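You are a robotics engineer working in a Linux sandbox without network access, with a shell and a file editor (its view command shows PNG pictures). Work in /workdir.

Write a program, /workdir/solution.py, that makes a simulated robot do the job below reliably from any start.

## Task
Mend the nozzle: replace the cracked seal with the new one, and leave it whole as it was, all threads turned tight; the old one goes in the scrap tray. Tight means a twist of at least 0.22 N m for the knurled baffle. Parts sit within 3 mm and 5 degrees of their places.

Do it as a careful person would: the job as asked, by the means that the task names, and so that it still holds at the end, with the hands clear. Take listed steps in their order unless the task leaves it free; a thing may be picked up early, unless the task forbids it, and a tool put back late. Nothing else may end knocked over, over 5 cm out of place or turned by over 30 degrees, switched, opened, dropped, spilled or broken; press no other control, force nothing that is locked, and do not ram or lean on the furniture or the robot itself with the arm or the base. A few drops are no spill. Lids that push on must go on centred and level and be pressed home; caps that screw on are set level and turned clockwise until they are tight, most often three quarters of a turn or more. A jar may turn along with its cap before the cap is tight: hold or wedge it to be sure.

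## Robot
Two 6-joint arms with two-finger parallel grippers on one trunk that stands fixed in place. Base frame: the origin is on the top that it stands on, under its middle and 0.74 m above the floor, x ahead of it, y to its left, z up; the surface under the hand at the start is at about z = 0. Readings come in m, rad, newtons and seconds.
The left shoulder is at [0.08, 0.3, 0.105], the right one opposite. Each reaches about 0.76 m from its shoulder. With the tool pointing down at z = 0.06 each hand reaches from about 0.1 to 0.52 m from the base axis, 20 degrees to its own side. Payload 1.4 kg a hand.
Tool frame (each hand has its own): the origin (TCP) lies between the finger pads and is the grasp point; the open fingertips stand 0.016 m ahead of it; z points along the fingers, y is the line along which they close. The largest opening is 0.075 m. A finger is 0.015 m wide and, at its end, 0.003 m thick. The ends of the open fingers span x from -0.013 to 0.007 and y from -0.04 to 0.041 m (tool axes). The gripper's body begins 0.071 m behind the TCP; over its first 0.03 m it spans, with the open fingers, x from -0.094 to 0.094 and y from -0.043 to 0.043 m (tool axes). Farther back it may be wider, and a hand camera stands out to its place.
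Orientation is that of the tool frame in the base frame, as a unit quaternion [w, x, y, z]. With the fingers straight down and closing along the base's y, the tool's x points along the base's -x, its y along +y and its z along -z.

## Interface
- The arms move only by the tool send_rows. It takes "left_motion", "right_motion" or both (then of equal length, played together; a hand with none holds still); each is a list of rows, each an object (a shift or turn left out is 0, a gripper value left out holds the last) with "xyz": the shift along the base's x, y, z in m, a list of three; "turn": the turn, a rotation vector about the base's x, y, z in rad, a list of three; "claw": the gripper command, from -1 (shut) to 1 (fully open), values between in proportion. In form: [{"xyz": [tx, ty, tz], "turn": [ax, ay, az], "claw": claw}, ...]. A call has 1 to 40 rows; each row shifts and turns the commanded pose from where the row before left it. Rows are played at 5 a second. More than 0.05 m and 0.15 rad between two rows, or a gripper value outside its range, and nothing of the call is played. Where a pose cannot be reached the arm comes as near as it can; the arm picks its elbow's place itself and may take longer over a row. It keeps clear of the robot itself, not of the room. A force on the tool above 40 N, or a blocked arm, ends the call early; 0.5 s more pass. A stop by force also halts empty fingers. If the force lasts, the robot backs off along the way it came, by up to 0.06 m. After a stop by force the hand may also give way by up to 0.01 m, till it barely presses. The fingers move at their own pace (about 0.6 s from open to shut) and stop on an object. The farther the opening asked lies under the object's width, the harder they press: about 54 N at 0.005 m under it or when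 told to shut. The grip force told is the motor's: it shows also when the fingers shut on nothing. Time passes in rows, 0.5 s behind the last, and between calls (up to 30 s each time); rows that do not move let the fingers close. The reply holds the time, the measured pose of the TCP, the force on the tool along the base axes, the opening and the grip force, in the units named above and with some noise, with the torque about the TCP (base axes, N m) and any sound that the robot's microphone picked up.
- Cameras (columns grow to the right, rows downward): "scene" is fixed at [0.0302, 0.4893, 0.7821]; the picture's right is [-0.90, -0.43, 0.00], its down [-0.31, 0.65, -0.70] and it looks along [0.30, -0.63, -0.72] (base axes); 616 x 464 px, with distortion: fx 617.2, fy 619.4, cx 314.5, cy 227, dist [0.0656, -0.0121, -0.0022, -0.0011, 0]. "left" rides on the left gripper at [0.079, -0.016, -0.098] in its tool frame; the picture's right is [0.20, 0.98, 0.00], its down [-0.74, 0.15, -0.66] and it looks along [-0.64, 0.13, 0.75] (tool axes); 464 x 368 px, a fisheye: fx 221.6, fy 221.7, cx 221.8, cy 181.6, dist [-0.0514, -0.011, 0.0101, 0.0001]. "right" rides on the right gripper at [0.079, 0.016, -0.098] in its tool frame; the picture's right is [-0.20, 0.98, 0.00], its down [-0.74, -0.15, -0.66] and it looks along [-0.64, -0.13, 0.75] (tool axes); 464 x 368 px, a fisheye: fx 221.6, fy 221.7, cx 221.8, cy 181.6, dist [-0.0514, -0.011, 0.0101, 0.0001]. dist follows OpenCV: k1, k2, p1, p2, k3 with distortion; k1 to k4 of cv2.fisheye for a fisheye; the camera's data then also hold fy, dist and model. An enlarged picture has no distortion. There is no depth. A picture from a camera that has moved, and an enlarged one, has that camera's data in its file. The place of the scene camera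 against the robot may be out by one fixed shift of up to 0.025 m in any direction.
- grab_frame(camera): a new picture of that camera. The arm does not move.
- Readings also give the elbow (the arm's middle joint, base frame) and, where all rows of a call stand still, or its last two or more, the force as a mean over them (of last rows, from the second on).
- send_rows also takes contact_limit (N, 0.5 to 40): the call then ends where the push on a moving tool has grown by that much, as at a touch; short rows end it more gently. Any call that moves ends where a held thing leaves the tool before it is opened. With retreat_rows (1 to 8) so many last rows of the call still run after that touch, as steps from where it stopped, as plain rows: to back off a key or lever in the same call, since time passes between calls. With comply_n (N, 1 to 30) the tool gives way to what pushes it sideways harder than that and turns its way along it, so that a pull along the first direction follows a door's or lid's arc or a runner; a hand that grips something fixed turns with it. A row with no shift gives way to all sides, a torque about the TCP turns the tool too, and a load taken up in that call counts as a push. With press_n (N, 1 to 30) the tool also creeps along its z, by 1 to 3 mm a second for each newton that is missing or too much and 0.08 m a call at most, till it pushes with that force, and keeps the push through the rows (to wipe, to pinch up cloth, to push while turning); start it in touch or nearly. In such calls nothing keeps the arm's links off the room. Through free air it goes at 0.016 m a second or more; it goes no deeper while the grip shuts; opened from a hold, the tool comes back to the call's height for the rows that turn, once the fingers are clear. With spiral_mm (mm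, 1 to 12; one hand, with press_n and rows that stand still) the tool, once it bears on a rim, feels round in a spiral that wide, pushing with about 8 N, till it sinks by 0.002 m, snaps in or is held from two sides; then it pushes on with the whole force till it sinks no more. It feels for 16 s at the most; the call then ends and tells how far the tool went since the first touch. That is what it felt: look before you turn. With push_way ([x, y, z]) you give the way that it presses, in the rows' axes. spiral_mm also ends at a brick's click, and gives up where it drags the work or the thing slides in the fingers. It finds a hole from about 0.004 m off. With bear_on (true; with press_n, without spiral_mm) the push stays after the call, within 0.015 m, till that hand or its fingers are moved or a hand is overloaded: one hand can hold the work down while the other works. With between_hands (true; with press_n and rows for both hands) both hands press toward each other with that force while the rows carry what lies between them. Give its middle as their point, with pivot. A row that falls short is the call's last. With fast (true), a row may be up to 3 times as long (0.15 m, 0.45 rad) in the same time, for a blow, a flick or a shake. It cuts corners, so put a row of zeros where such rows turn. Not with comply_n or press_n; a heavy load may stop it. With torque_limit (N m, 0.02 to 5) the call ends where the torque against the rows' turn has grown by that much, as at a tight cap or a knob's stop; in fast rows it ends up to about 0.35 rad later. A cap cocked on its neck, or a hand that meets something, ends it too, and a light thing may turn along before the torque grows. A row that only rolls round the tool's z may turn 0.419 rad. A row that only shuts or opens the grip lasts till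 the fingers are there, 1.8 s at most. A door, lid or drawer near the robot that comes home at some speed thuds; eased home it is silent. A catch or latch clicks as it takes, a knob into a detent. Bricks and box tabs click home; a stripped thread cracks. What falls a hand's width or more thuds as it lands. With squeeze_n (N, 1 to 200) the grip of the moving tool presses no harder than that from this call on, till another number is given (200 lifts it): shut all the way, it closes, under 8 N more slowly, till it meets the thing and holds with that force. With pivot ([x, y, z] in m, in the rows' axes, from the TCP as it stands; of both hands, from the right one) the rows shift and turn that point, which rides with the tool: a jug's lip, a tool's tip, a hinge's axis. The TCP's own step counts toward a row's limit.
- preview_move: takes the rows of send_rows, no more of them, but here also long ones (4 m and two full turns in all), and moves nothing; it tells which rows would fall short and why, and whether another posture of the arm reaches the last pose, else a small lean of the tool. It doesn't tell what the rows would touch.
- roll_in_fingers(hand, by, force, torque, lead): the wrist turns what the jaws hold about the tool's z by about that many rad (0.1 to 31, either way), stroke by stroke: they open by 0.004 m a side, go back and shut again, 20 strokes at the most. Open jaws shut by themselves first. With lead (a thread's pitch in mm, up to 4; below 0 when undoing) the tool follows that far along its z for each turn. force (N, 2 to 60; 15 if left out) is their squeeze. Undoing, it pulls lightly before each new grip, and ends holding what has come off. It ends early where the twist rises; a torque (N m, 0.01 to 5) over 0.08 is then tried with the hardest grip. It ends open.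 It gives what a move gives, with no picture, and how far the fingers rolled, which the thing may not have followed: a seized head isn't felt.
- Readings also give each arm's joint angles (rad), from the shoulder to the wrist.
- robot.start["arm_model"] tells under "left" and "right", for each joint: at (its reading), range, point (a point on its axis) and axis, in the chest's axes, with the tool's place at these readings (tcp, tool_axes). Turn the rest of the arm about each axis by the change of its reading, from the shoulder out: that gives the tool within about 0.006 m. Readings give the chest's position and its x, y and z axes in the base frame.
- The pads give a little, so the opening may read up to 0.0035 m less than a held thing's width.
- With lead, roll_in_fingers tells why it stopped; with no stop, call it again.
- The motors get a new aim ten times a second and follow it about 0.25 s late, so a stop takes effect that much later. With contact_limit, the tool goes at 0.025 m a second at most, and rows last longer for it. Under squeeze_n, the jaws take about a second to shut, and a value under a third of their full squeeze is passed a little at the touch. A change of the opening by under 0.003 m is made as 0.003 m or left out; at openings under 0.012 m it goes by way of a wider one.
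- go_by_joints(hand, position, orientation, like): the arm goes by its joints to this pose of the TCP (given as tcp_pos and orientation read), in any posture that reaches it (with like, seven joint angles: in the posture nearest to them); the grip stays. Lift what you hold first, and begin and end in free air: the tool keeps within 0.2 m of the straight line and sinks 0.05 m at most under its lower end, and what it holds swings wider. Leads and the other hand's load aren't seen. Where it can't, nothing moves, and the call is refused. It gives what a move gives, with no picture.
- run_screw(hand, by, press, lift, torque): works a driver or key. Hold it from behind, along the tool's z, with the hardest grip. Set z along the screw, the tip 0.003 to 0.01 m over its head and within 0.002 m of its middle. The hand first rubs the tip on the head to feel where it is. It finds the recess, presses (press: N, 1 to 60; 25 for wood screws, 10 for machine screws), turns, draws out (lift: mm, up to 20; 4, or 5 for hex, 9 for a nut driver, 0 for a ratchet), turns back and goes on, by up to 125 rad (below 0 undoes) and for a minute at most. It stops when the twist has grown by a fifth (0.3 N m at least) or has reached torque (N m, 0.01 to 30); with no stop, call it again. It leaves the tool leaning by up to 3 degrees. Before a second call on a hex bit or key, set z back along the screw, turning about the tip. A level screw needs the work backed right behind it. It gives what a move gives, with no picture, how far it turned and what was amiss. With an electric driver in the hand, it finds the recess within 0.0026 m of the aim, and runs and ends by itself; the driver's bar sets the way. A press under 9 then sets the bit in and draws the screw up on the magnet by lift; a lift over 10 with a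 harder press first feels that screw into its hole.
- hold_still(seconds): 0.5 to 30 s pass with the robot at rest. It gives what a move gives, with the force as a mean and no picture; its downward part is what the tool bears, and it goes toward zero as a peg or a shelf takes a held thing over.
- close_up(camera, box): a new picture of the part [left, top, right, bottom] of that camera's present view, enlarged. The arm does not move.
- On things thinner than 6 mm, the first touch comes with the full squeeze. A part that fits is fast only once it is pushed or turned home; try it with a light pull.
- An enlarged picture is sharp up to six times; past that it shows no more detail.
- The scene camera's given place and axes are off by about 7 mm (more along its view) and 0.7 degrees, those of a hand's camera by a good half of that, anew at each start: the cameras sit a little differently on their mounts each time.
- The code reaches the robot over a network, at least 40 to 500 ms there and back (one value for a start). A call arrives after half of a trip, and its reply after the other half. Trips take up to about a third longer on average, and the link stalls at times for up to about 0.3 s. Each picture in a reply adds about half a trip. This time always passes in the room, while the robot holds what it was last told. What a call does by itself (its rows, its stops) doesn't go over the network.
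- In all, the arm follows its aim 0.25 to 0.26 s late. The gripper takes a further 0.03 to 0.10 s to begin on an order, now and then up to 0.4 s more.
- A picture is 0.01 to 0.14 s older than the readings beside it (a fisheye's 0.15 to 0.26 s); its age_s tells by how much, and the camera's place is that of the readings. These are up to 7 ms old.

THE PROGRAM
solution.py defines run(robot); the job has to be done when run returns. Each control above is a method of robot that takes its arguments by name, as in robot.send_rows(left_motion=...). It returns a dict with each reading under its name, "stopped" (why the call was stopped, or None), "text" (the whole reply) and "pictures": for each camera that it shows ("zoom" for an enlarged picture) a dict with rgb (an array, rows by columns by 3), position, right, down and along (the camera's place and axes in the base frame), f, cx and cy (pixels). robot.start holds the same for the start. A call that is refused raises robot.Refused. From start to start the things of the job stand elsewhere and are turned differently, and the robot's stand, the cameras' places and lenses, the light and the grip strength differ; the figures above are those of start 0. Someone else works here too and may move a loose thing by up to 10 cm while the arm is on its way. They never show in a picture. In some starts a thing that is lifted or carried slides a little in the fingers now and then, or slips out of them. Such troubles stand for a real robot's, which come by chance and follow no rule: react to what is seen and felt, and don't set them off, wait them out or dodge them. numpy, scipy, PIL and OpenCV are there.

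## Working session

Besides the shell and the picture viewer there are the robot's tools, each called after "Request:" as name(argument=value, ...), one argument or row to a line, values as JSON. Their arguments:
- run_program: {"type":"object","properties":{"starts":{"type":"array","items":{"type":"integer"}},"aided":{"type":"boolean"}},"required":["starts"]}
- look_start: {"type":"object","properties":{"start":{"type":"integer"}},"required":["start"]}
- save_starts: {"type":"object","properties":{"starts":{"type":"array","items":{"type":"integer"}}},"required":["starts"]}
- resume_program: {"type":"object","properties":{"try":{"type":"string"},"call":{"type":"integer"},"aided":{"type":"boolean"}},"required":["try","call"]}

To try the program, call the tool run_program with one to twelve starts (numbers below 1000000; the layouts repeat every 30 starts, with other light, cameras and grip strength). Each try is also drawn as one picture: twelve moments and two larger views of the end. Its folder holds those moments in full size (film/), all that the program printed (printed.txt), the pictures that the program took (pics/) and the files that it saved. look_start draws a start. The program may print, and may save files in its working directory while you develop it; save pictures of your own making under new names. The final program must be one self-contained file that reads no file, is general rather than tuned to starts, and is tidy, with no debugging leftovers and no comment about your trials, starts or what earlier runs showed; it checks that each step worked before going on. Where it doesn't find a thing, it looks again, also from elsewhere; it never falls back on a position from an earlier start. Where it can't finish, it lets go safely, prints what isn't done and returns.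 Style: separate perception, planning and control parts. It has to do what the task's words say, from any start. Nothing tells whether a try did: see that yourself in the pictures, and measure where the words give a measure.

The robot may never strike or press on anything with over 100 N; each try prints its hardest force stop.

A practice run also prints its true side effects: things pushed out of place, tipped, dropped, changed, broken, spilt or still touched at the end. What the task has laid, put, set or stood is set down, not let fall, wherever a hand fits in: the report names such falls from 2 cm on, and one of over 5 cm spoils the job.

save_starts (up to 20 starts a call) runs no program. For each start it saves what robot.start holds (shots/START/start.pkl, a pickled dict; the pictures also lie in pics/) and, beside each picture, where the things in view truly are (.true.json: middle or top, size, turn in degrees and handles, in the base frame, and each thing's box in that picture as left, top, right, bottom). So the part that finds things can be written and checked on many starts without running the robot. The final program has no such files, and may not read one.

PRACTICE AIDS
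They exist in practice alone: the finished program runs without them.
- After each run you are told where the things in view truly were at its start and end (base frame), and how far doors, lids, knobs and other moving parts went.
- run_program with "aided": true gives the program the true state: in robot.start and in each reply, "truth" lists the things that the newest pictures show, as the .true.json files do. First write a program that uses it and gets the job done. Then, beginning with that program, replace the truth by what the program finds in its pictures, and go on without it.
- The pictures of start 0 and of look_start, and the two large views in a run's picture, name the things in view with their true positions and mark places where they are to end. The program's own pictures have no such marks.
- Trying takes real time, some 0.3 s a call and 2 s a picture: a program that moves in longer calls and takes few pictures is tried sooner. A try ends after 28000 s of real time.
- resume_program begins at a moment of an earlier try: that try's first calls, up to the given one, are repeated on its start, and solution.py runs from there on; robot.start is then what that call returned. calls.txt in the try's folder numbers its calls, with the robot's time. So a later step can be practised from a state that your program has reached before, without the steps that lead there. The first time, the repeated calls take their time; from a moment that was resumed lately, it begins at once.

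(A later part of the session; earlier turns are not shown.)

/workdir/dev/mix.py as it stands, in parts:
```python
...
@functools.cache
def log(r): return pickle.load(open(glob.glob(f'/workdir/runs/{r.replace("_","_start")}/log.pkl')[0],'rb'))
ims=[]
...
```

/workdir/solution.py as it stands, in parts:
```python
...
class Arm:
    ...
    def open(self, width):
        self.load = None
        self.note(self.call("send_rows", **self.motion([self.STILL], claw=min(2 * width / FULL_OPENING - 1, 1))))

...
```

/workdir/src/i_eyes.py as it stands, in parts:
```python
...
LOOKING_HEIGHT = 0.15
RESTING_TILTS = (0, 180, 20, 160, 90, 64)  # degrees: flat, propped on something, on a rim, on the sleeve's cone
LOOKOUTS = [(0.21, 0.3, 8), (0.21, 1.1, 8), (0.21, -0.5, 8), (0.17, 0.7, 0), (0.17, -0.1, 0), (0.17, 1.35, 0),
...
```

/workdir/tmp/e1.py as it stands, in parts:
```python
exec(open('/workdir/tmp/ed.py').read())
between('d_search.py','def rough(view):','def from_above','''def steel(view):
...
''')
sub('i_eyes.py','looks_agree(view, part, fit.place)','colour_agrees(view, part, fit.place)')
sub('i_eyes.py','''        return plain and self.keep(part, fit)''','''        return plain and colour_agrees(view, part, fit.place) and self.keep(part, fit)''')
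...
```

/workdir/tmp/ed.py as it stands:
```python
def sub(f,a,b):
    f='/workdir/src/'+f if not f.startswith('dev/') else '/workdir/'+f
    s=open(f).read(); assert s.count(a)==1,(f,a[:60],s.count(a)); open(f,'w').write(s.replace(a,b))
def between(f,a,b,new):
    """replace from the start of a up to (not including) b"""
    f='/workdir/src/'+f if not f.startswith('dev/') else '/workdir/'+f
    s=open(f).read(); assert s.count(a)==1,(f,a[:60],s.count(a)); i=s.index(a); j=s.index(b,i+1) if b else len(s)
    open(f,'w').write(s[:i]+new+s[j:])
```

View /workdir/tmp/a.png

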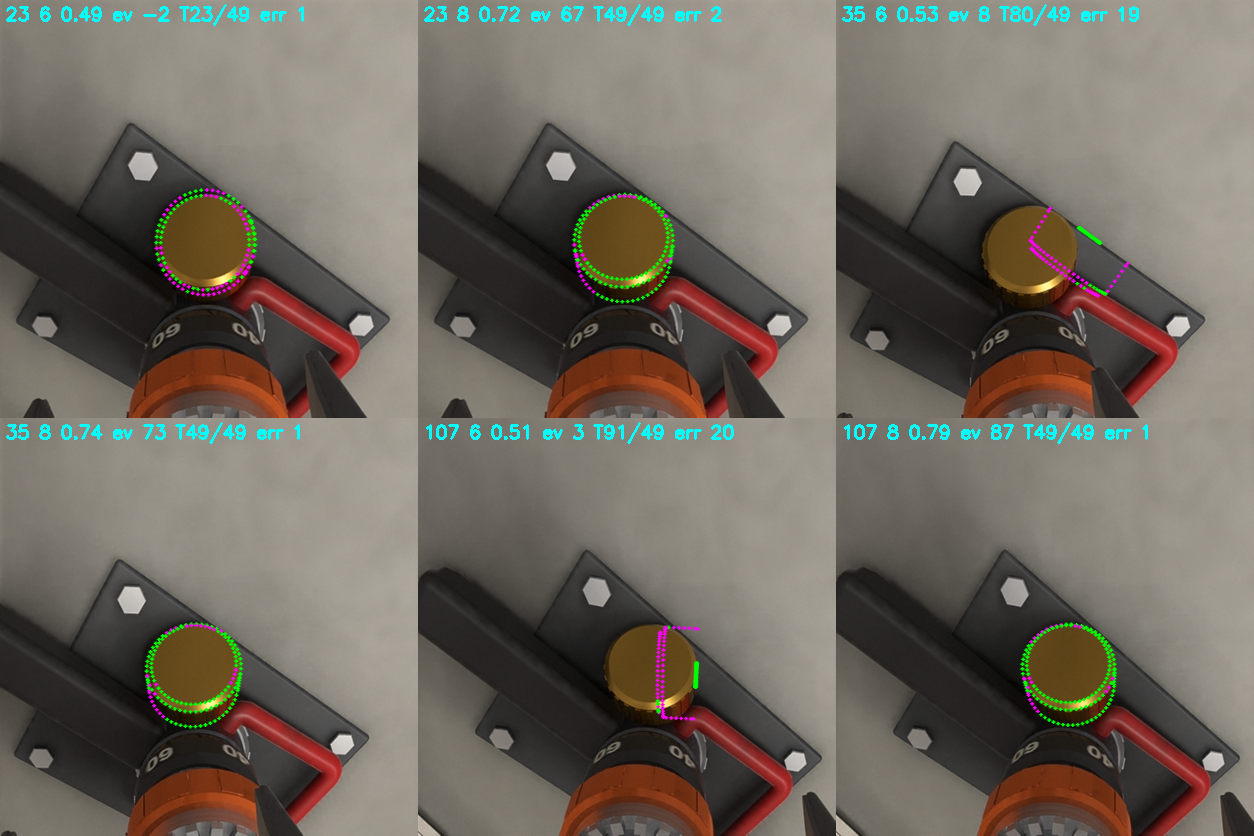

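```bash
cd /workdir; python3 - <<'E'
exec(open('/workdir/tmp/ed.py').read())
sub('i_eyes.py','RESTING_TILTS = (0, 180, 20, 160, 90, 64)  # degrees: flat, propped on something, on a rim, on the sleeve\'s cone','RESTING_TILTS = (0, 180, 20, 160, 42, 138, 90, 64)  # degrees: flat, propped up, on a rim, on the sleeve\'s cone')
E
awk 'length>120' src/*.py; grep -n "looks_agree\|rough\b" src/*.py; cat src/*.py > solution.py; python3 -m py_compile solution.py; rm -rf bak/src_v7; cp -r src bak/src_v7; cp solution.py bak/solution_040.py; md5sum solution.py
```

```text
src/h_arm.py:53:    def steps_through(self, path, stride, swing):
src/h_arm.py:54:        """The shifts and turns, in the readings' terms, that lead through these poses."""
src/h_arm.py:74:            steps = self.steps_through(self.route(goal)[::-3][::-1], 0.3, 1.0)
src/h_arm.py:80:        """Go through these poses in straight lines. Tells whether no limit stopped the arm."""
src/h_arm.py:81:        steps = self.steps_through(path, stride, swing) + [self.STILL]
src/j_job.py:30:        """Work through the steps; one that does not work is begun again from what is seen then."""
7e7c0cfb9bea1949a021310252d17c68  solution.py
```

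Request:
run_program(
  starts=[1020,1021,1022,1023,1025,1026,1027,1028,1029,1030,1031,1032],
)

```text
start 1020: the program ran to its end; ended at 660 s after 340 calls; force stops 0; side effects: none; picture: runs/040_start1020/film.png
truly, at the start (base frame, m): new seal middle [0.266, 0.113, 0.006], turned -42.0 degrees; flow ring middle [0.28, -0.065, 0.054], turned -90.0 degrees; pattern sleeve middle [0.28, -0.065, 0.078], turned -90.0 degrees; toothed ring middle [0.28, -0.065, 0.1], turned -90.0 degrees; knurled baffle middle [0.28, -0.065, 0.114], turned -90.0 degrees; cracked seal middle [0.28, -0.065, 0.042], turned -90.0 degrees; scrap tray top [0.285, -0.305, 0.004], turned -90.0 degrees; scrap tray middle [0.285, -0.305, 0.015], turned -90.0 degrees; leaflet middle [0.526, -0.042, 0.133], turned -109.0 degrees
truly, at the end (base frame, m): new seal middle [0.281, -0.065, 0.041], turned 4.0 degrees; flow ring middle [0.281, -0.065, 0.054], turned -89.0 degrees; pattern sleeve middle [0.28, -0.066, 0.078], turned -89.0 degrees; toothed ring middle [0.281, -0.066, 0.1], turned -88.0 degrees; knurled baffle middle [0.28, -0.065, 0.114], turned -152.0 degrees; cracked seal middle [0.284, -0.308, 0.01], turned -135.0 degrees; scrap tray top [0.285, -0.305, 0.004], turned -90.0 degrees; scrap tray middle [0.285, -0.305, 0.015], turned -90.0 degrees; leaflet middle [0.526, -0.042, 0.133], turned -109.0 degrees; gauge rest middle [0.325, 0.8, 0.01], turned -90.0 degrees
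The nozzle is mended.

start 1021: the program ran to its end; ended at 817 s after 380 calls; force stops 0; side effects: none; picture: runs/040_start1021/film.png
truly, at the start (base frame, m): new seal middle [0.228, -0.201, 0.006], turned 118.0 degrees; flow ring middle [0.315, -0.131, 0.054], turned -45.0 degrees; pattern sleeve middle [0.315, -0.131, 0.078], turned -45.0 degrees; toothed ring middle [0.315, -0.131, 0.1], turned -45.0 degrees; knurled baffle middle [0.315, -0.131, 0.114], turned -45.0 degrees; cracked seal middle [0.315, -0.131, 0.042], turned -45.0 degrees; scrap tray top [0.488, -0.297, 0.004], turned -45.0 degrees; scrap tray middle [0.488, -0.297, 0.015], turned -45.0 degrees; leaflet middle [0.479, 0.11, 0.133], turned -60.0 degrees
truly, at the end (base frame, m): new seal middle [0.314, -0.131, 0.041], turned 152.0 degrees; flow ring middle [0.315, -0.132, 0.054], turned -41.0 degrees; pattern sleeve middle [0.315, -0.131, 0.078], turned -43.0 degrees; toothed ring middle [0.314, -0.13, 0.1], turned -42.0 degrees; knurled baffle middle [0.315, -0.131, 0.114], turned 92.0 degrees; cracked seal middle [0.487, -0.297, 0.01], turned -46.0 degrees; scrap tray top [0.488, -0.297, 0.004], turned -45.0 degrees; scrap tray middle [0.488, -0.297, 0.015], turned -45.0 degrees
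Trying to put on the toothed ring: the toothed ring is no longer where it was.
The nozzle is mended.

start 1022: the program ran to its end; ended at 708 s after 396 calls; force stops 0; side effects: none; picture: runs/040_start1022/film.png
truly, at the start (base frame, m): new seal middle [0.267, 0.148, 0.006], turned -107.0 degrees; flow ring middle [0.28, -0.065, 0.054], turned -90.0 degrees; pattern sleeve middle [0.28, -0.065, 0.078], turned -90.0 degrees; toothed ring middle [0.28, -0.065, 0.1], turned -90.0 degrees; knurled baffle middle [0.28, -0.065, 0.114], turned -90.0 degrees; cracked seal middle [0.28, -0.065, 0.042], turned -90.0 degrees; scrap tray top [0.285, -0.305, 0.004], turned -90.0 degrees; scrap tray middle [0.285, -0.305, 0.015], turned -90.0 degrees; leaflet middle [0.501, 0.031, 0.133], turned -101.0 degrees
truly, at the end (base frame, m): new seal middle [0.281, -0.064, 0.042], turned -58.0 degrees; flow ring middle [0.28, -0.064, 0.054], turned -92.0 degrees; pattern sleeve middle [0.281, -0.065, 0.078], turned -90.0 degrees; toothed ring middle [0.28, -0.066, 0.1], turned -91.0 degrees; knurled baffle middle [0.28, -0.065, 0.114], turned -76.0 degrees; cracked seal middle [0.283, -0.315, 0.01], turned -136.0 degrees; scrap tray top [0.284, -0.313, 0.004], turned -90.0 degrees; scrap tray middle [0.284, -0.313, 0.015], turned -90.0 degrees; gauge rest middle [0.325, 0.8, 0.01], turned -90.0 degrees; leaflet middle [0.501, 0.031, 0.133], turned -101.0 degrees
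Trying to take off the toothed ring: the toothed ring is not between the fingers.
Trying to put on the knurled baffle: the knurled baffle is no longer where it was.
The nozzle is mended.

start 1023: the program ran to its end; ended at 736 s after 388 calls; force stops 0; side effects: none; picture: runs/040_start1023/film.png
truly, at the start (base frame, m): new seal middle [0.161, 0.118, 0.006], turned 2.0 degrees; flow ring middle [0.315, -0.131, 0.054], turned -45.0 degrees; pattern sleeve middle [0.315, -0.131, 0.078], turned -45.0 degrees; toothed ring middle [0.315, -0.131, 0.1], turned -45.0 degrees; knurled baffle middle [0.315, -0.131, 0.114], turned -45.0 degrees; cracked seal middle [0.315, -0.131, 0.042], turned -45.0 degrees; scrap tray top [0.488, -0.297, 0.004], turned -45.0 degrees; scrap tray middle [0.488, -0.297, 0.015], turned -45.0 degrees; leaflet middle [0.476, -0.007, 0.133], turned -43.0 degrees
truly, at the end (base frame, m): new seal middle [0.315, -0.131, 0.041], turned 39.0 degrees; flow ring middle [0.315, -0.132, 0.054], turned -44.0 degrees; pattern sleeve middle [0.314, -0.131, 0.078], turned 6.0 degrees; toothed ring middle [0.314, -0.132, 0.1], turned -42.0 degrees; knurled baffle middle [0.315, -0.131, 0.114], turned -118.0 degrees; cracked seal middle [0.488, -0.298, 0.01], turned -46.0 degrees; scrap tray top [0.488, -0.297, 0.004], turned -45.0 degrees; scrap tray middle [0.488, -0.297, 0.015], turned -45.0 degrees; gauge rest middle [-0.265, 0.513, 0.01], turned -45.0 degrees; leaflet middle [0.476, -0.007, 0.133], turned -43.0 degrees
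Trying to take off the pattern sleeve: the pattern sleeve is not between the fingers.
The nozzle is mended.

start 1025: the program ran to its end; ended at 700 s after 409 calls; force stops 0; side effects: none; picture: runs/040_start1025/film.png
truly, at the start (base frame, m): new seal middle [0.262, 0.13, 0.006], turned 153.0 degrees; flow ring middle [0.23, -0.115, 0.054], turned -90.0 degrees; pattern sleeve middle [0.23, -0.115, 0.078], turned -90.0 degrees; toothed ring middle [0.23, -0.115, 0.1], turned -90.0 degrees; knurled baffle middle [0.23, -0.115, 0.114], turned -90.0 degrees; cracked seal middle [0.23, -0.115, 0.042], turned -90.0 degrees; scrap tray top [0.235, -0.355, 0.004], turned -90.0 degrees; scrap tray middle [0.235, -0.355, 0.015], turned -90.0 degrees; leaflet middle [0.542, -0.044, 0.133], turned -81.0 degrees
truly, at the end (base frame, m): new seal middle [0.229, -0.114, 0.041], turned -155.0 degrees; flow ring middle [0.23, -0.114, 0.054], turned -88.0 degrees; pattern sleeve middle [0.23, -0.115, 0.078], turned -89.0 degrees; toothed ring middle [0.229, -0.115, 0.1], turned -90.0 degrees; knurled baffle middle [0.23, -0.115, 0.114], turned -152.0 degrees; cracked seal middle [0.232, -0.361, 0.01], turned -136.0 degrees; scrap tray top [0.234, -0.36, 0.004], turned -90.0 degrees; scrap tray middle [0.234, -0.36, 0.015], turned -90.0 degrees; gauge rest middle [0.275, 0.75, 0.01], turned -90.0 degrees; leaflet middle [0.542, -0.044, 0.133], turned -81.0 degrees
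Trying to put on the toothed ring: the toothed ring is not between the fingers.
The nozzle is mended.

start 1026: the program ran to its end; ended at 666 s after 386 calls; force stops 0; side effects: none; picture: runs/040_start1026/film.png
truly, at the start (base frame, m): new seal middle [0.163, 0.038, 0.006], turned 131.0 degrees; flow ring middle [0.28, -0.065, 0.054], turned -90.0 degrees; pattern sleeve middle [0.28, -0.065, 0.078], turned -90.0 degrees; toothed ring middle [0.28, -0.065, 0.1], turned -90.0 degrees; knurled baffle middle [0.28, -0.065, 0.114], turned -90.0 degrees; cracked seal middle [0.28, -0.065, 0.042], turned -90.0 degrees; scrap tray top [0.285, -0.305, 0.004], turned -90.0 degrees; scrap tray middle [0.285, -0.305, 0.015], turned -90.0 degrees; leaflet middle [0.519, -0.031, 0.133], turned -86.0 degrees
truly, at the end (base frame, m): new seal middle [0.281, -0.065, 0.041], turned -180.0 degrees; flow ring middle [0.281, -0.065, 0.054], turned -90.0 degrees; pattern sleeve middle [0.279, -0.065, 0.078], turned -89.0 degrees; toothed ring middle [0.279, -0.066, 0.1], turned -89.0 degrees; knurled baffle middle [0.28, -0.065, 0.114], turned -141.0 degrees; cracked seal middle [0.283, -0.306, 0.01], turned -137.0 degrees; scrap tray top [0.285, -0.305, 0.004], turned -90.0 degrees; scrap tray middle [0.285, -0.305, 0.015], turned -90.0 degrees; leaflet middle [0.519, -0.031, 0.133], turned -86.0 degrees; gauge rest middle [0.325, 0.8, 0.01], turned -90.0 degrees
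Trying to put on the knurled baffle: the knurled baffle catches on the stem.
The nozzle is mended.

start 1027: the program ran to its end; ended at 716 s after 376 calls; force stops 0; side effects: none; picture: runs/040_start1027/film.png
truly, at the start (base frame, m): new seal middle [0.33, 0.017, 0.006], turned -49.0 degrees; flow ring middle [0.28, -0.115, 0.054], turned -90.0 degrees; pattern sleeve middle [0.28, -0.115, 0.078], turned -90.0 degrees; toothed ring middle [0.28, -0.115, 0.1], turned -90.0 degrees; knurled baffle middle [0.28, -0.115, 0.114], turned -90.0 degrees; cracked seal middle [0.28, -0.115, 0.042], turned -90.0 degrees; scrap tray top [0.285, -0.355, 0.004], turned -90.0 degrees; leaflet middle [0.518, -0.204, 0.133], turned -83.0 degrees; scrap tray middle [0.285, -0.355, 0.015], turned -90.0 degrees
truly, at the end (base frame, m): new seal middle [0.28, -0.116, 0.041], turned -6.0 degrees; flow ring middle [0.281, -0.115, 0.054], turned -91.0 degrees; pattern sleeve middle [0.281, -0.115, 0.078], turned -38.0 degrees; toothed ring middle [0.28, -0.116, 0.1], turned -99.0 degrees; knurled baffle middle [0.28, -0.115, 0.114], turned -166.0 degrees; cracked seal middle [0.282, -0.356, 0.01], turned -132.0 degrees; scrap tray top [0.285, -0.355, 0.004], turned -90.0 degrees; scrap tray middle [0.285, -0.355, 0.015], turned -90.0 degrees; leaflet middle [0.518, -0.204, 0.133], turned -83.0 degrees; gauge rest middle [0.325, 0.75, 0.01], turned -90.0 degrees
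Trying to put on the pattern sleeve: the pattern sleeve is no longer where it was.
The nozzle is mended.

start 1028: the program ran to its end; ended at 678 s after 351 calls; force stops 0; side effects: none; picture: runs/040_start1028/film.png
truly, at the start (base frame, m): new seal middle [0.31, -0.124, 0.006], turned -119.0 degrees; flow ring middle [0.23, -0.065, 0.054], turned -90.0 degrees; pattern sleeve middle [0.23, -0.065, 0.078], turned -90.0 degrees; toothed ring middle [0.23, -0.065, 0.1], turned -90.0 degrees; knurled baffle middle [0.23, -0.065, 0.114], turned -90.0 degrees; cracked seal middle [0.23, -0.065, 0.042], turned -90.0 degrees; scrap tray top [0.235, -0.305, 0.004], turned -90.0 degrees; scrap tray middle [0.235, -0.305, 0.015], turned -90.0 degrees; leaflet middle [0.514, -0.054, 0.133], turned -108.0 degrees
truly, at the end (base frame, m): new seal middle [0.23, -0.065, 0.041], turned -65.0 degrees; flow ring middle [0.231, -0.065, 0.054], turned -89.0 degrees; pattern sleeve middle [0.23, -0.066, 0.078], turned -90.0 degrees; toothed ring middle [0.23, -0.066, 0.1], turned -91.0 degrees; knurled baffle middle [0.23, -0.065, 0.114], turned -153.0 degrees; cracked seal middle [0.234, -0.313, 0.01], turned -143.0 degrees; scrap tray top [0.234, -0.312, 0.004], turned -90.0 degrees; scrap tray middle [0.234, -0.312, 0.015], turned -90.0 degrees; leaflet middle [0.514, -0.054, 0.133], turned -108.0 degrees
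The nozzle is mended.

start 1029: the program ran to its end; ended at 773 s after 386 calls; force stops 0; side effects: none; picture: runs/040_start1029/film.png
truly, at the start (base frame, m): new seal middle [0.115, -0.064, 0.006], turned 129.0 degrees; flow ring middle [0.23, -0.115, 0.054], turned -90.0 degrees; pattern sleeve middle [0.23, -0.115, 0.078], turned -90.0 degrees; toothed ring middle [0.23, -0.115, 0.1], turned -90.0 degrees; knurled baffle middle [0.23, -0.115, 0.114], turned -90.0 degrees; cracked seal middle [0.23, -0.115, 0.042], turned -90.0 degrees; scrap tray top [0.235, -0.355, 0.004], turned -90.0 degrees; scrap tray middle [0.235, -0.355, 0.015], turned -90.0 degrees; leaflet middle [0.514, -0.057, 0.133], turned -106.0 degrees
truly, at the end (base frame, m): new seal middle [0.229, -0.115, 0.042], turned 176.0 degrees; flow ring middle [0.231, -0.115, 0.054], turned -91.0 degrees; pattern sleeve middle [0.231, -0.114, 0.078], turned -99.0 degrees; toothed ring middle [0.231, -0.115, 0.1], turned -110.0 degrees; knurled baffle middle [0.23, -0.115, 0.114], turned -72.0 degrees; cracked seal middle [0.233, -0.358, 0.01], turned -136.0 degrees; scrap tray top [0.235, -0.355, 0.004], turned -90.0 degrees; scrap tray middle [0.235, -0.355, 0.015], turned -90.0 degrees; gauge rest middle [0.275, 0.75, 0.01], turned -90.0 degrees; leaflet middle [0.514, -0.057, 0.133], turned -106.0 degrees
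The nozzle is mended.

start 1030: the program ran to its end; ended at 722 s after 394 calls; force stops 0; side effects: none; picture: runs/040_start1030/film.png
truly, at the start (base frame, m): new seal middle [0.325, 0.156, 0.006], turned -56.0 degrees; flow ring middle [0.28, -0.065, 0.054], turned -90.0 degrees; pattern sleeve middle [0.28, -0.065, 0.078], turned -90.0 degrees; toothed ring middle [0.28, -0.065, 0.1], turned -90.0 degrees; knurled baffle middle [0.28, -0.065, 0.114], turned -90.0 degrees; cracked seal middle [0.28, -0.065, 0.042], turned -90.0 degrees; scrap tray top [0.285, -0.305, 0.004], turned -90.0 degrees; scrap tray middle [0.285, -0.305, 0.015], turned -90.0 degrees; leaflet middle [0.534, -0.071, 0.133], turned -97.0 degrees
truly, at the end (base frame, m): new seal middle [0.28, -0.066, 0.041], turned 33.0 degrees; flow ring middle [0.28, -0.065, 0.054], turned -89.0 degrees; pattern sleeve middle [0.279, -0.066, 0.078], turned -89.0 degrees; toothed ring middle [0.28, -0.065, 0.1], turned -89.0 degrees; knurled baffle middle [0.28, -0.065, 0.114], turned -141.0 degrees; cracked seal middle [0.285, -0.306, 0.01], turned -136.0 degrees; scrap tray top [0.285, -0.305, 0.004], turned -90.0 degrees; scrap tray middle [0.285, -0.305, 0.015], turned -90.0 degrees; leaflet middle [0.534, -0.071, 0.133], turned -97.0 degrees; gauge rest middle [0.325, 0.8, 0.01], turned -90.0 degrees
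Trying to put on the new seal: the new seal is no longer where it was.
The nozzle is mended.

start 1031: the program ran to its end; ended at 709 s after 339 calls; force stops 0; side effects: none; picture: runs/040_start1031/film.png
truly, at the start (base frame, m): new seal middle [0.147, 0.111, 0.006], turned 16.0 degrees; flow ring middle [0.28, -0.065, 0.054], turned -90.0 degrees; pattern sleeve middle [0.28, -0.065, 0.078], turned -90.0 degrees; toothed ring middle [0.28, -0.065, 0.1], turned -90.0 degrees; knurled baffle middle [0.28, -0.065, 0.114], turned -90.0 degrees; cracked seal middle [0.28, -0.065, 0.042], turned -90.0 degrees; scrap tray top [0.285, -0.305, 0.004], turned -90.0 degrees; scrap tray middle [0.285, -0.305, 0.015], turned -90.0 degrees; leaflet middle [0.585, -0.045, 0.133], turned -90.0 degrees
truly, at the end (base frame, m): new seal middle [0.281, -0.065, 0.041], turned 63.0 degrees; flow ring middle [0.28, -0.066, 0.054], turned -89.0 degrees; pattern sleeve middle [0.28, -0.066, 0.078], turned -89.0 degrees; toothed ring middle [0.28, -0.066, 0.1], turned -88.0 degrees; knurled baffle middle [0.28, -0.065, 0.114], turned -148.0 degrees; cracked seal middle [0.284, -0.307, 0.01], turned -135.0 degrees; scrap tray top [0.285, -0.305, 0.004], turned -90.0 degrees; scrap tray middle [0.285, -0.305, 0.015], turned -90.0 degrees; gauge rest middle [0.325, 0.8, 0.01], turned -90.0 degrees; leaflet middle [0.585, -0.045, 0.133], turned -90.0 degrees
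The nozzle is mended.

start 1032: the program ran to its end; ended at 767 s after 362 calls; force stops 0; side effects: none; picture: runs/040_start1032/film.png
truly, at the start (base frame, m): new seal middle [0.202, 0.129, 0.006], turned -68.0 degrees; flow ring middle [0.28, -0.065, 0.054], turned -90.0 degrees; pattern sleeve middle [0.28, -0.065, 0.078], turned -90.0 degrees; toothed ring middle [0.28, -0.065, 0.1], turned -90.0 degrees; knurled baffle middle [0.28, -0.065, 0.114], turned -90.0 degrees; cracked seal middle [0.28, -0.065, 0.042], turned -90.0 degrees; scrap tray top [0.285, -0.305, 0.004], turned -90.0 degrees; scrap tray middle [0.285, -0.305, 0.015], turned -90.0 degrees; leaflet middle [0.588, -0.103, 0.133], turned -97.0 degrees
truly, at the end (base frame, m): new seal middle [0.28, -0.065, 0.041], turned -21.0 degrees; flow ring middle [0.28, -0.065, 0.054], turned -89.0 degrees; pattern sleeve middle [0.28, -0.066, 0.078], turned -89.0 degrees; toothed ring middle [0.28, -0.066, 0.1], turned -89.0 degrees; knurled baffle middle [0.28, -0.065, 0.114], turned -156.0 degrees; cracked seal middle [0.282, -0.311, 0.01], turned -136.0 degrees; scrap tray top [0.285, -0.309, 0.004], turned -90.0 degrees; scrap tray middle [0.285, -0.309, 0.015], turned -90.0 degrees; leaflet middle [0.588, -0.103, 0.133], turned -97.0 degrees; gauge rest middle [0.325, 0.8, 0.01], turned -90.0 degrees
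The nozzle is mended.
```

View /workdir/runs/040_start1023/film.png

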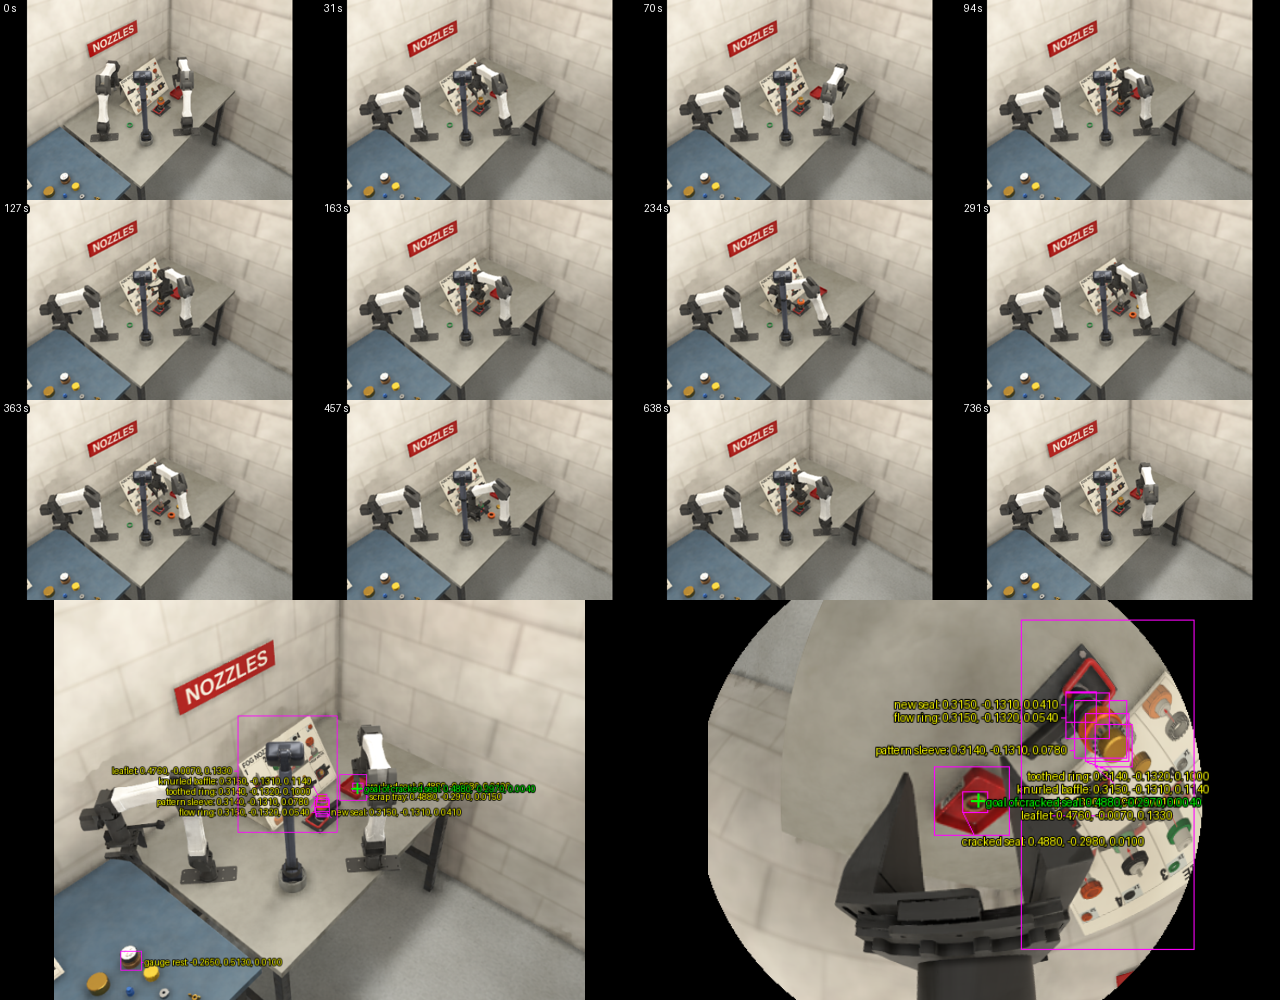

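```bash
cd /workdir; ls runs/040_start1023 runs/040_start1023/film; ls runs/040_start1023/pics | tail -4; tail -30 runs/040_start1023/calls.txt | cut -c1-260; cat start0/pics/000_scene.true.json 2>/dev/null | head -c 1500; ls shots | head -3
```

```text
runs/040_start1023:
calls.txt
film
film.png
pics
printed.txt
solution.py

runs/040_start1023/film:
00_0s.png
01_31s.png
02_70s.png
03_94s.png
04_127s.png
05_163s.png
06_234s.png
07_291s.png
08_363s.png
09_457s.png
10_638s.png
11_736s.png
433_zoom.json
433_zoom.png
434_zoom.json
434_zoom.png
359 680.4 s send_rows
360 684.1 s send_rows
361 685.2 s send_rows
362 687.3 s send_rows
363 694.2 s send_rows
364 695.7 s send_rows
365 699.4 s send_rows
366 700.6 s send_rows
367 702.6 s send_rows
368 708.8 s send_rows
369 709.9 s send_rows
370 712.2 s send_rows
371 713.2 s send_rows
372 714.7 s send_rows
373 715.8 s send_rows
374 716.9 s send_rows
375 717.9 s send_rows
376 719.0 s send_rows
377 720.1 s send_rows
378 721.1 s send_rows
379 722.2 s send_rows
380 723.3 s send_rows
381 725.0 s send_rows
382 725.1 s close_up
383 725.7 s preview_move
384 730.7 s send_rows
385 730.9 s close_up
386 731.1 s close_up
387 732.4 s send_rows
388 735.5 s send_rows
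0
1
10
```

```bash
cd /workdir; python3 - <<'E'
import glob,cv2,numpy as np
ims=[]
for d in sorted(glob.glob('runs/040_*')):
    P=sorted(glob.glob(d+'/pics/*zoom.png'))
    for p in (P[1],P[-3]):
        im=cv2.resize(cv2.imread(p),(232,232)); cv2.putText(im,d[-4:]+(' before' if p==P[1] else ' after'),(4,16),0,0.5,(255,255,0),2); ims.append(im)
cv2.imwrite('tmp/a.png',np.vstack([np.hstack(ims[k:k+6]) for k in range(0,24,6)]))
E
```

```text
(no output)
```

View /workdir/tmp/a.png

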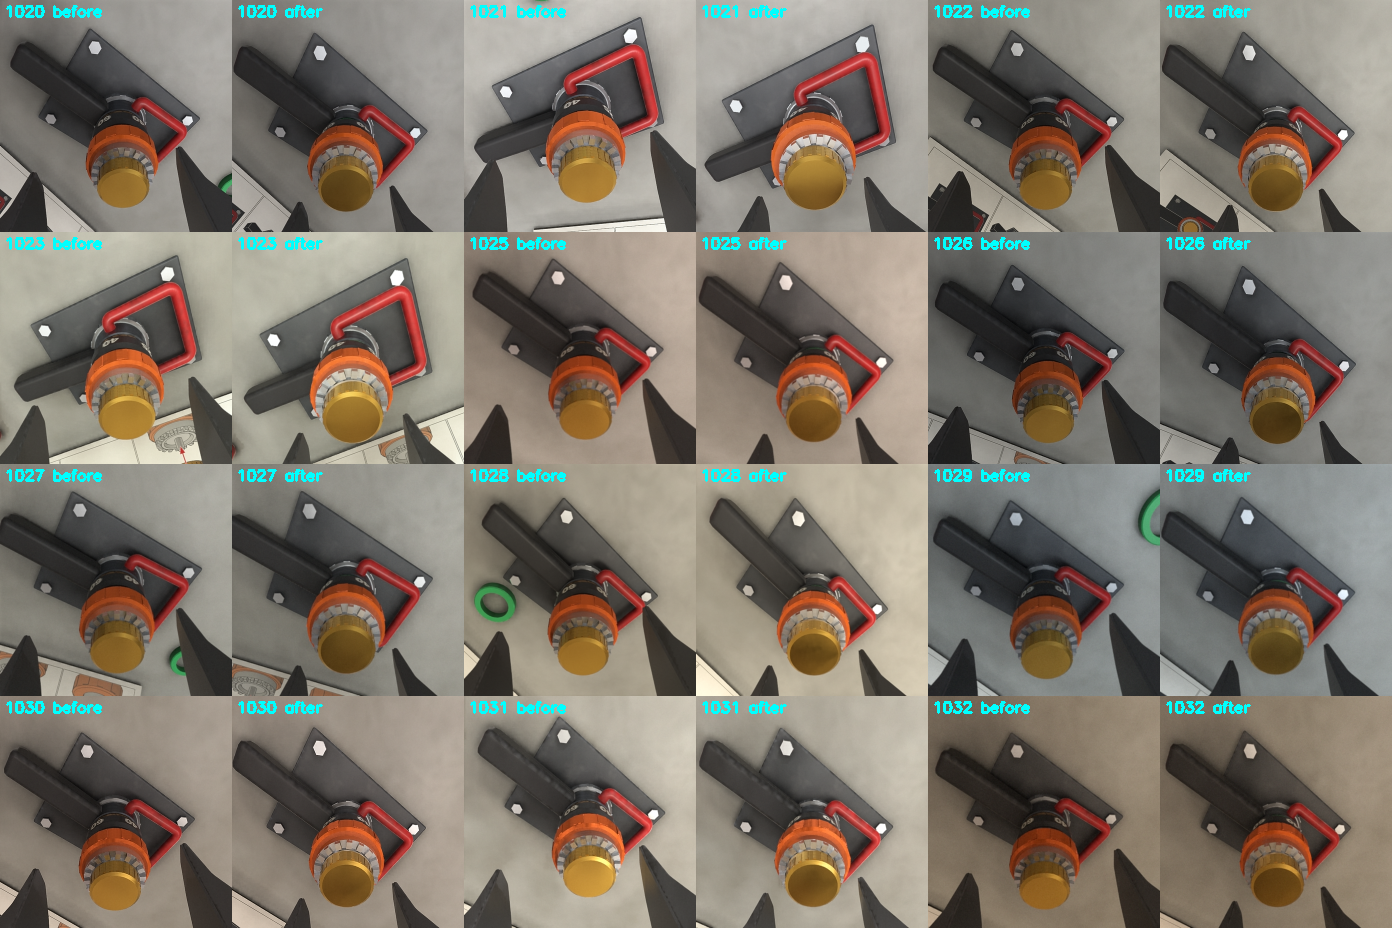

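Request:
run_program(
  starts=[1024,1033,1034,1035,1036,1037,1038,1039,1040,1041,1042,1043],
)

```text
start 1024: the simulator could not run this start; take another

start 1033: the program ran to its end; ended at 657 s after 341 calls; force stops 0; side effects: none; picture: runs/041_start1033/film.png
truly, at the start (base frame, m): new seal middle [0.231, 0.076, 0.006], turned 169.0 degrees; flow ring middle [0.23, -0.065, 0.054], turned -90.0 degrees; pattern sleeve middle [0.23, -0.065, 0.078], turned -90.0 degrees; toothed ring middle [0.23, -0.065, 0.1], turned -90.0 degrees; knurled baffle middle [0.23, -0.065, 0.114], turned -90.0 degrees; scrap tray top [0.235, -0.305, 0.004], turned -90.0 degrees; scrap tray middle [0.235, -0.305, 0.015], turned -90.0 degrees; leaflet middle [0.528, 0.061, 0.133], turned -102.0 degrees
truly, at the end (base frame, m): new seal middle [0.23, -0.065, 0.041], turned -138.0 degrees; flow ring middle [0.231, -0.064, 0.054], turned -90.0 degrees; pattern sleeve middle [0.231, -0.066, 0.078], turned -90.0 degrees; toothed ring middle [0.231, -0.065, 0.1], turned -90.0 degrees; knurled baffle middle [0.23, -0.065, 0.114], turned -153.0 degrees; cracked seal middle [0.234, -0.312, 0.01], turned -144.0 degrees; scrap tray top [0.234, -0.31, 0.004], turned -90.0 degrees; scrap tray middle [0.234, -0.31, 0.015], turned -90.0 degrees
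The nozzle is mended.

start 1034: the program ran to its end; ended at 785 s after 407 calls; force stops 0; side effects: none; picture: runs/041_start1034/film.png
truly, at the start (base frame, m): new seal middle [0.368, -0.246, 0.006], turned -36.0 degrees; flow ring middle [0.315, -0.131, 0.054], turned -45.0 degrees; pattern sleeve middle [0.315, -0.131, 0.078], turned -45.0 degrees; toothed ring middle [0.315, -0.131, 0.1], turned -45.0 degrees; knurled baffle middle [0.315, -0.131, 0.114], turned -45.0 degrees; cracked seal middle [0.315, -0.131, 0.042], turned -45.0 degrees; scrap tray top [0.488, -0.297, 0.004], turned -45.0 degrees; scrap tray middle [0.488, -0.297, 0.015], turned -45.0 degrees; leaflet middle [0.507, 0.064, 0.133], turned -65.0 degrees
truly, at the end (base frame, m): new seal middle [0.314, -0.131, 0.041], turned -2.0 degrees; flow ring middle [0.316, -0.13, 0.054], turned -43.0 degrees; pattern sleeve middle [0.315, -0.131, 0.078], turned -14.0 degrees; toothed ring middle [0.314, -0.132, 0.1], turned -42.0 degrees; knurled baffle middle [0.315, -0.131, 0.114], turned -102.0 degrees; cracked seal middle [0.49, -0.297, 0.01], turned -48.0 degrees; scrap tray top [0.488, -0.297, 0.004], turned -45.0 degrees; scrap tray middle [0.488, -0.297, 0.015], turned -45.0 degrees; leaflet middle [0.507, 0.064, 0.133], turned -65.0 degrees
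Trying to put on the pattern sleeve: the pattern sleeve is no longer where it was.
The nozzle is mended.

start 1035: the program ran to its end; ended at 740 s after 333 calls; force stops 0; side effects: none; picture: runs/041_start1035/film.png
truly, at the start (base frame, m): new seal middle [0.246, -0.015, 0.006], turned -168.0 degrees; flow ring middle [0.315, -0.131, 0.054], turned -45.0 degrees; pattern sleeve middle [0.315, -0.131, 0.078], turned -45.0 degrees; toothed ring middle [0.315, -0.131, 0.1], turned -45.0 degrees; knurled baffle middle [0.315, -0.131, 0.114], turned -45.0 degrees; cracked seal middle [0.315, -0.131, 0.042], turned -45.0 degrees; scrap tray top [0.488, -0.297, 0.004], turned -45.0 degrees; scrap tray middle [0.488, -0.297, 0.015], turned -45.0 degrees; leaflet middle [0.466, 0.049, 0.133], turned -36.0 degrees
truly, at the end (base frame, m): new seal middle [0.314, -0.132, 0.041], turned -133.0 degrees; flow ring middle [0.314, -0.131, 0.054], turned -44.0 degrees; pattern sleeve middle [0.314, -0.131, 0.078], turned -43.0 degrees; toothed ring middle [0.314, -0.131, 0.1], turned -43.0 degrees; knurled baffle middle [0.315, -0.131, 0.114], turned -103.0 degrees; cracked seal middle [0.486, -0.301, 0.01], turned -48.0 degrees; scrap tray top [0.489, -0.301, 0.004], turned -45.0 degrees; scrap tray middle [0.489, -0.301, 0.015], turned -45.0 degrees; leaflet middle [0.466, 0.049, 0.133], turned -36.0 degrees
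The nozzle is mended.

start 1036: the program ran to its end; ended at 744 s after 369 calls; force stops 0; side effects: none; picture: runs/041_start1036/film.png
truly, at the start (base frame, m): new seal middle [0.194, 0.097, 0.006], turned 165.0 degrees; flow ring middle [0.23, -0.065, 0.054], turned -90.0 degrees; pattern sleeve middle [0.23, -0.065, 0.078], turned -90.0 degrees; toothed ring middle [0.23, -0.065, 0.1], turned -90.0 degrees; knurled baffle middle [0.23, -0.065, 0.114], turned -90.0 degrees; cracked seal middle [0.23, -0.065, 0.042], turned -90.0 degrees; scrap tray top [0.235, -0.305, 0.004], turned -90.0 degrees; scrap tray middle [0.235, -0.305, 0.015], turned -90.0 degrees; leaflet middle [0.512, -0.126, 0.133], turned -104.0 degrees
truly, at the end (base frame, m): new seal middle [0.23, -0.065, 0.041], turned -141.0 degrees; flow ring middle [0.229, -0.066, 0.054], turned -91.0 degrees; pattern sleeve middle [0.229, -0.065, 0.078], turned -91.0 degrees; toothed ring middle [0.229, -0.065, 0.1], turned -91.0 degrees; knurled baffle middle [0.23, -0.065, 0.114], turned -152.0 degrees; cracked seal middle [0.232, -0.313, 0.01], turned -143.0 degrees; scrap tray top [0.234, -0.311, 0.004], turned -90.0 degrees; scrap tray middle [0.234, -0.311, 0.015], turned -90.0 degrees; leaflet middle [0.512, -0.126, 0.133], turned -104.0 degrees
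The nozzle is mended.

start 1037: the program ran to its end; ended at 723 s after 363 calls; force stops 0; side effects: none; picture: runs/041_start1037/film.png
truly, at the start (base frame, m): new seal middle [0.154, 0.039, 0.006], turned -137.0 degrees; flow ring middle [0.315, -0.131, 0.054], turned -45.0 degrees; pattern sleeve middle [0.315, -0.131, 0.078], turned -45.0 degrees; toothed ring middle [0.315, -0.131, 0.1], turned -45.0 degrees; knurled baffle middle [0.315, -0.131, 0.114], turned -45.0 degrees; cracked seal middle [0.315, -0.131, 0.042], turned -45.0 degrees; scrap tray top [0.488, -0.297, 0.004], turned -45.0 degrees; scrap tray middle [0.488, -0.297, 0.015], turned -45.0 degrees; leaflet middle [0.496, 0.034, 0.133], turned -46.0 degrees
truly, at the end (base frame, m): new seal middle [0.314, -0.131, 0.041], turned -104.0 degrees; flow ring middle [0.314, -0.131, 0.054], turned -43.0 degrees; pattern sleeve middle [0.316, -0.131, 0.078], turned -44.0 degrees; toothed ring middle [0.315, -0.131, 0.1], turned -54.0 degrees; knurled baffle middle [0.315, -0.131, 0.114], turned -101.0 degrees; cracked seal middle [0.485, -0.298, 0.01], turned -48.0 degrees; scrap tray top [0.488, -0.297, 0.004], turned -45.0 degrees; scrap tray middle [0.488, -0.297, 0.015], turned -45.0 degrees; leaflet middle [0.496, 0.034, 0.133], turned -46.0 degrees
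Trying to put the cracked seal in the scrap tray: the cracked seal is not in the tray.
The nozzle is mended.

start 1038: the program ran to its end; ended at 935 s after 523 calls; force stops 0; side effects: none; picture: runs/041_start1038/film.png
truly, at the start (base frame, m): new seal middle [0.169, -0.072, 0.006], turned 105.0 degrees; flow ring middle [0.315, -0.131, 0.054], turned -45.0 degrees; pattern sleeve middle [0.315, -0.131, 0.078], turned -45.0 degrees; toothed ring middle [0.315, -0.131, 0.1], turned -45.0 degrees; knurled baffle middle [0.315, -0.131, 0.114], turned -45.0 degrees; cracked seal middle [0.315, -0.131, 0.042], turned -45.0 degrees; scrap tray top [0.488, -0.297, 0.004], turned -45.0 degrees; scrap tray middle [0.488, -0.297, 0.015], turned -45.0 degrees; leaflet middle [0.511, 0.125, 0.133], turned -46.0 degrees
truly, at the end (base frame, m): new seal middle [0.314, -0.131, 0.042], turned 139.0 degrees; flow ring middle [0.314, -0.131, 0.054], turned -41.0 degrees; pattern sleeve middle [0.314, -0.131, 0.078], turned -43.0 degrees; toothed ring middle [0.314, -0.131, 0.1], turned 167.0 degrees; knurled baffle middle [0.315, -0.131, 0.114], turned -149.0 degrees; cracked seal middle [0.491, -0.302, 0.01], turned -46.0 degrees; scrap tray top [0.492, -0.303, 0.004], turned -45.0 degrees; scrap tray middle [0.492, -0.303, 0.015], turned -45.0 degrees
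Trying to take off the toothed ring: the toothed ring is not between the fingers.
Trying to put on the toothed ring: the fingers did not get hold of the toothed ring.
Trying to see that the cracked seal is still in the tray: the scrap tray was not found.
The nozzle is mended.

start 1039: the program ran to its end; ended at 754 s after 429 calls; force stops 0; side effects: none; picture: runs/041_start1039/film.png
truly, at the start (base frame, m): new seal middle [0.379, -0.094, 0.006], turned 168.0 degrees; flow ring middle [0.23, -0.115, 0.054], turned -90.0 degrees; pattern sleeve middle [0.23, -0.115, 0.078], turned -90.0 degrees; toothed ring middle [0.23, -0.115, 0.1], turned -90.0 degrees; knurled baffle middle [0.23, -0.115, 0.114], turned -90.0 degrees; cracked seal middle [0.23, -0.115, 0.042], turned -90.0 degrees; scrap tray top [0.235, -0.355, 0.004], turned -90.0 degrees; scrap tray middle [0.235, -0.355, 0.015], turned -90.0 degrees; leaflet middle [0.552, -0.046, 0.133], turned -86.0 degrees
truly, at the end (base frame, m): new seal middle [0.23, -0.114, 0.041], turned -145.0 degrees; flow ring middle [0.229, -0.115, 0.054], turned -89.0 degrees; pattern sleeve middle [0.23, -0.114, 0.078], turned -88.0 degrees; toothed ring middle [0.229, -0.116, 0.1], turned -28.0 degrees; knurled baffle middle [0.23, -0.115, 0.114], turned -151.0 degrees; cracked seal middle [0.235, -0.349, 0.01], turned -136.0 degrees; scrap tray top [0.234, -0.35, 0.004], turned -90.0 degrees; scrap tray middle [0.234, -0.35, 0.015], turned -90.0 degrees; leaflet middle [0.552, -0.046, 0.133], turned -86.0 degrees
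Trying to take off the toothed ring: the toothed ring is not between the fingers.
Trying to take off the pattern sleeve: the pattern sleeve is not between the fingers.
The nozzle is mended.

start 1040: the program ran to its end; ended at 665 s after 357 calls; force stops 0; side effects: none; picture: runs/041_start1040/film.png
truly, at the start (base frame, m): new seal middle [0.229, 0.067, 0.006], turned -37.0 degrees; flow ring middle [0.28, -0.115, 0.054], turned -90.0 degrees; pattern sleeve middle [0.28, -0.115, 0.078], turned -90.0 degrees; toothed ring middle [0.28, -0.115, 0.1], turned -90.0 degrees; knurled baffle middle [0.28, -0.115, 0.114], turned -90.0 degrees; cracked seal middle [0.28, -0.115, 0.042], turned -90.0 degrees; scrap tray top [0.285, -0.355, 0.004], turned -90.0 degrees; scrap tray middle [0.285, -0.355, 0.015], turned -90.0 degrees; leaflet middle [0.588, -0.096, 0.133], turned -86.0 degrees
truly, at the end (base frame, m): new seal middle [0.28, -0.116, 0.042], turned 2.0 degrees; flow ring middle [0.281, -0.115, 0.054], turned -92.0 degrees; pattern sleeve middle [0.279, -0.114, 0.078], turned -93.0 degrees; toothed ring middle [0.28, -0.114, 0.1], turned -99.0 degrees; knurled baffle middle [0.28, -0.115, 0.114], turned -141.0 degrees; cracked seal middle [0.282, -0.363, 0.01], turned -132.0 degrees; scrap tray top [0.284, -0.362, 0.004], turned -90.0 degrees; scrap tray middle [0.284, -0.362, 0.015], turned -90.0 degrees; gauge rest middle [0.325, 0.75, 0.01], turned -90.0 degrees; leaflet middle [0.588, -0.096, 0.133], turned -86.0 degrees
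The nozzle is mended.

start 1041: the simulator could not run this start; take another

start 1042: the program ran to its end; ended at 713 s after 382 calls; force stops 0; side effects: none; picture: runs/041_start1042/film.png
truly, at the start (base frame, m): new seal middle [0.152, -0.034, 0.006], turned 122.0 degrees; flow ring middle [0.28, -0.065, 0.054], turned -90.0 degrees; pattern sleeve middle [0.28, -0.065, 0.078], turned -90.0 degrees; toothed ring middle [0.28, -0.065, 0.1], turned -90.0 degrees; knurled baffle middle [0.28, -0.065, 0.114], turned -90.0 degrees; cracked seal middle [0.28, -0.065, 0.042], turned -90.0 degrees; scrap tray top [0.285, -0.305, 0.004], turned -90.0 degrees; scrap tray middle [0.285, -0.305, 0.015], turned -90.0 degrees; leaflet middle [0.595, -0.064, 0.133], turned -94.0 degrees
truly, at the end (base frame, m): new seal middle [0.28, -0.065, 0.041], turned 169.0 degrees; flow ring middle [0.28, -0.066, 0.054], turned -88.0 degrees; pattern sleeve middle [0.28, -0.065, 0.078], turned -72.0 degrees; toothed ring middle [0.279, -0.065, 0.1], turned -98.0 degrees; knurled baffle middle [0.28, -0.065, 0.114], turned -147.0 degrees; cracked seal middle [0.284, -0.309, 0.01], turned -133.0 degrees; scrap tray top [0.285, -0.309, 0.004], turned -90.0 degrees; scrap tray middle [0.285, -0.309, 0.015], turned -90.0 degrees; gauge rest middle [0.325, 0.8, 0.01], turned -90.0 degrees; leaflet middle [0.595, -0.064, 0.133], turned -94.0 degrees
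Trying to take off the toothed ring: the toothed ring is not between the fingers.
Trying to take off the pattern sleeve: the pattern sleeve is not between the fingers.
The nozzle is mended.

start 1043: the program ran to its end; ended at 899 s after 471 calls; force stops 0; side effects: none; picture: runs/041_start1043/film.png
truly, at the start (base frame, m): new seal middle [0.207, 0.0, 0.006], turned 138.0 degrees; flow ring middle [0.23, -0.115, 0.054], turned -90.0 degrees; pattern sleeve middle [0.23, -0.115, 0.078], turned -90.0 degrees; toothed ring middle [0.23, -0.115, 0.1], turned -90.0 degrees; knurled baffle middle [0.23, -0.115, 0.114], turned -90.0 degrees; cracked seal middle [0.23, -0.115, 0.042], turned -90.0 degrees; scrap tray top [0.235, -0.355, 0.004], turned -90.0 degrees; scrap tray middle [0.235, -0.355, 0.015], turned -90.0 degrees; leaflet middle [0.522, -0.079, 0.133], turned -94.0 degrees
truly, at the end (base frame, m): new seal middle [0.23, -0.116, 0.042], turned -176.0 degrees; flow ring middle [0.23, -0.115, 0.054], turned -108.0 degrees; pattern sleeve middle [0.229, -0.115, 0.078], turned 178.0 degrees; toothed ring middle [0.23, -0.114, 0.1], turned -152.0 degrees; knurled baffle middle [0.23, -0.115, 0.114], turned -146.0 degrees; cracked seal middle [0.231, -0.364, 0.01], turned -136.0 degrees; scrap tray top [0.234, -0.363, 0.004], turned -90.0 degrees; scrap tray middle [0.234, -0.363, 0.015], turned -90.0 degrees; leaflet middle [0.522, -0.079, 0.133], turned -94.0 degrees
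Trying to put on the toothed ring: the toothed ring is not between the fingers.
Trying to put on the knurled baffle: the knurled baffle catches on the stem.
Trying to turn the baffle tight: the fingers did not get hold of the knurled baffle.
The nozzle is mended.
```

```bash
cd /workdir; cat > tmp/pv.py <<'E'
import glob,cv2,numpy as np,sys
cols=int(sys.argv[1]); ims=[]; S=1380//cols
for a in sys.argv[2:]:
    r,rng=a.split(':'); d=glob.glob(f'/workdir/runs/{r.replace("_","_start")}')[0]
    P=sorted(glob.glob(d+'/pics/*.png'))
    for part in rng.split(','):
        sl=slice(*[int(x) if x else None for x in part.split('~')])
        for p in P[sl]:
            im=cv2.imread(p); s=S/max(im.shape[:2]); im=cv2.resize(im,None,fx=s,fy=s,interpolation=cv2.INTER_AREA)
            c=np.zeros((S,S,3),np.uint8); c[:im.shape[0],:im.shape[1]]=im[:S,:S]
            cv2.putText(c,f"{r[-4:]} {P.index(p)} {p.split('/')[-1][:3]}",(4,16),0,0.5,(255,255,0),2); ims.append(c)
while len(ims)%cols: ims.append(ims[0]*0)
cv2.imwrite('/workdir/tmp/a.png',np.vstack([np.hstack(ims[k:k+cols]) for k in range(0,len(ims),cols)]))
E
python3 tmp/pv.py 6 041_1038:-30~; for s in 1037 1038 1043; do ls runs/041_start$s/pics/*.png | wc -l; done
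```

```text
83
128
89
```

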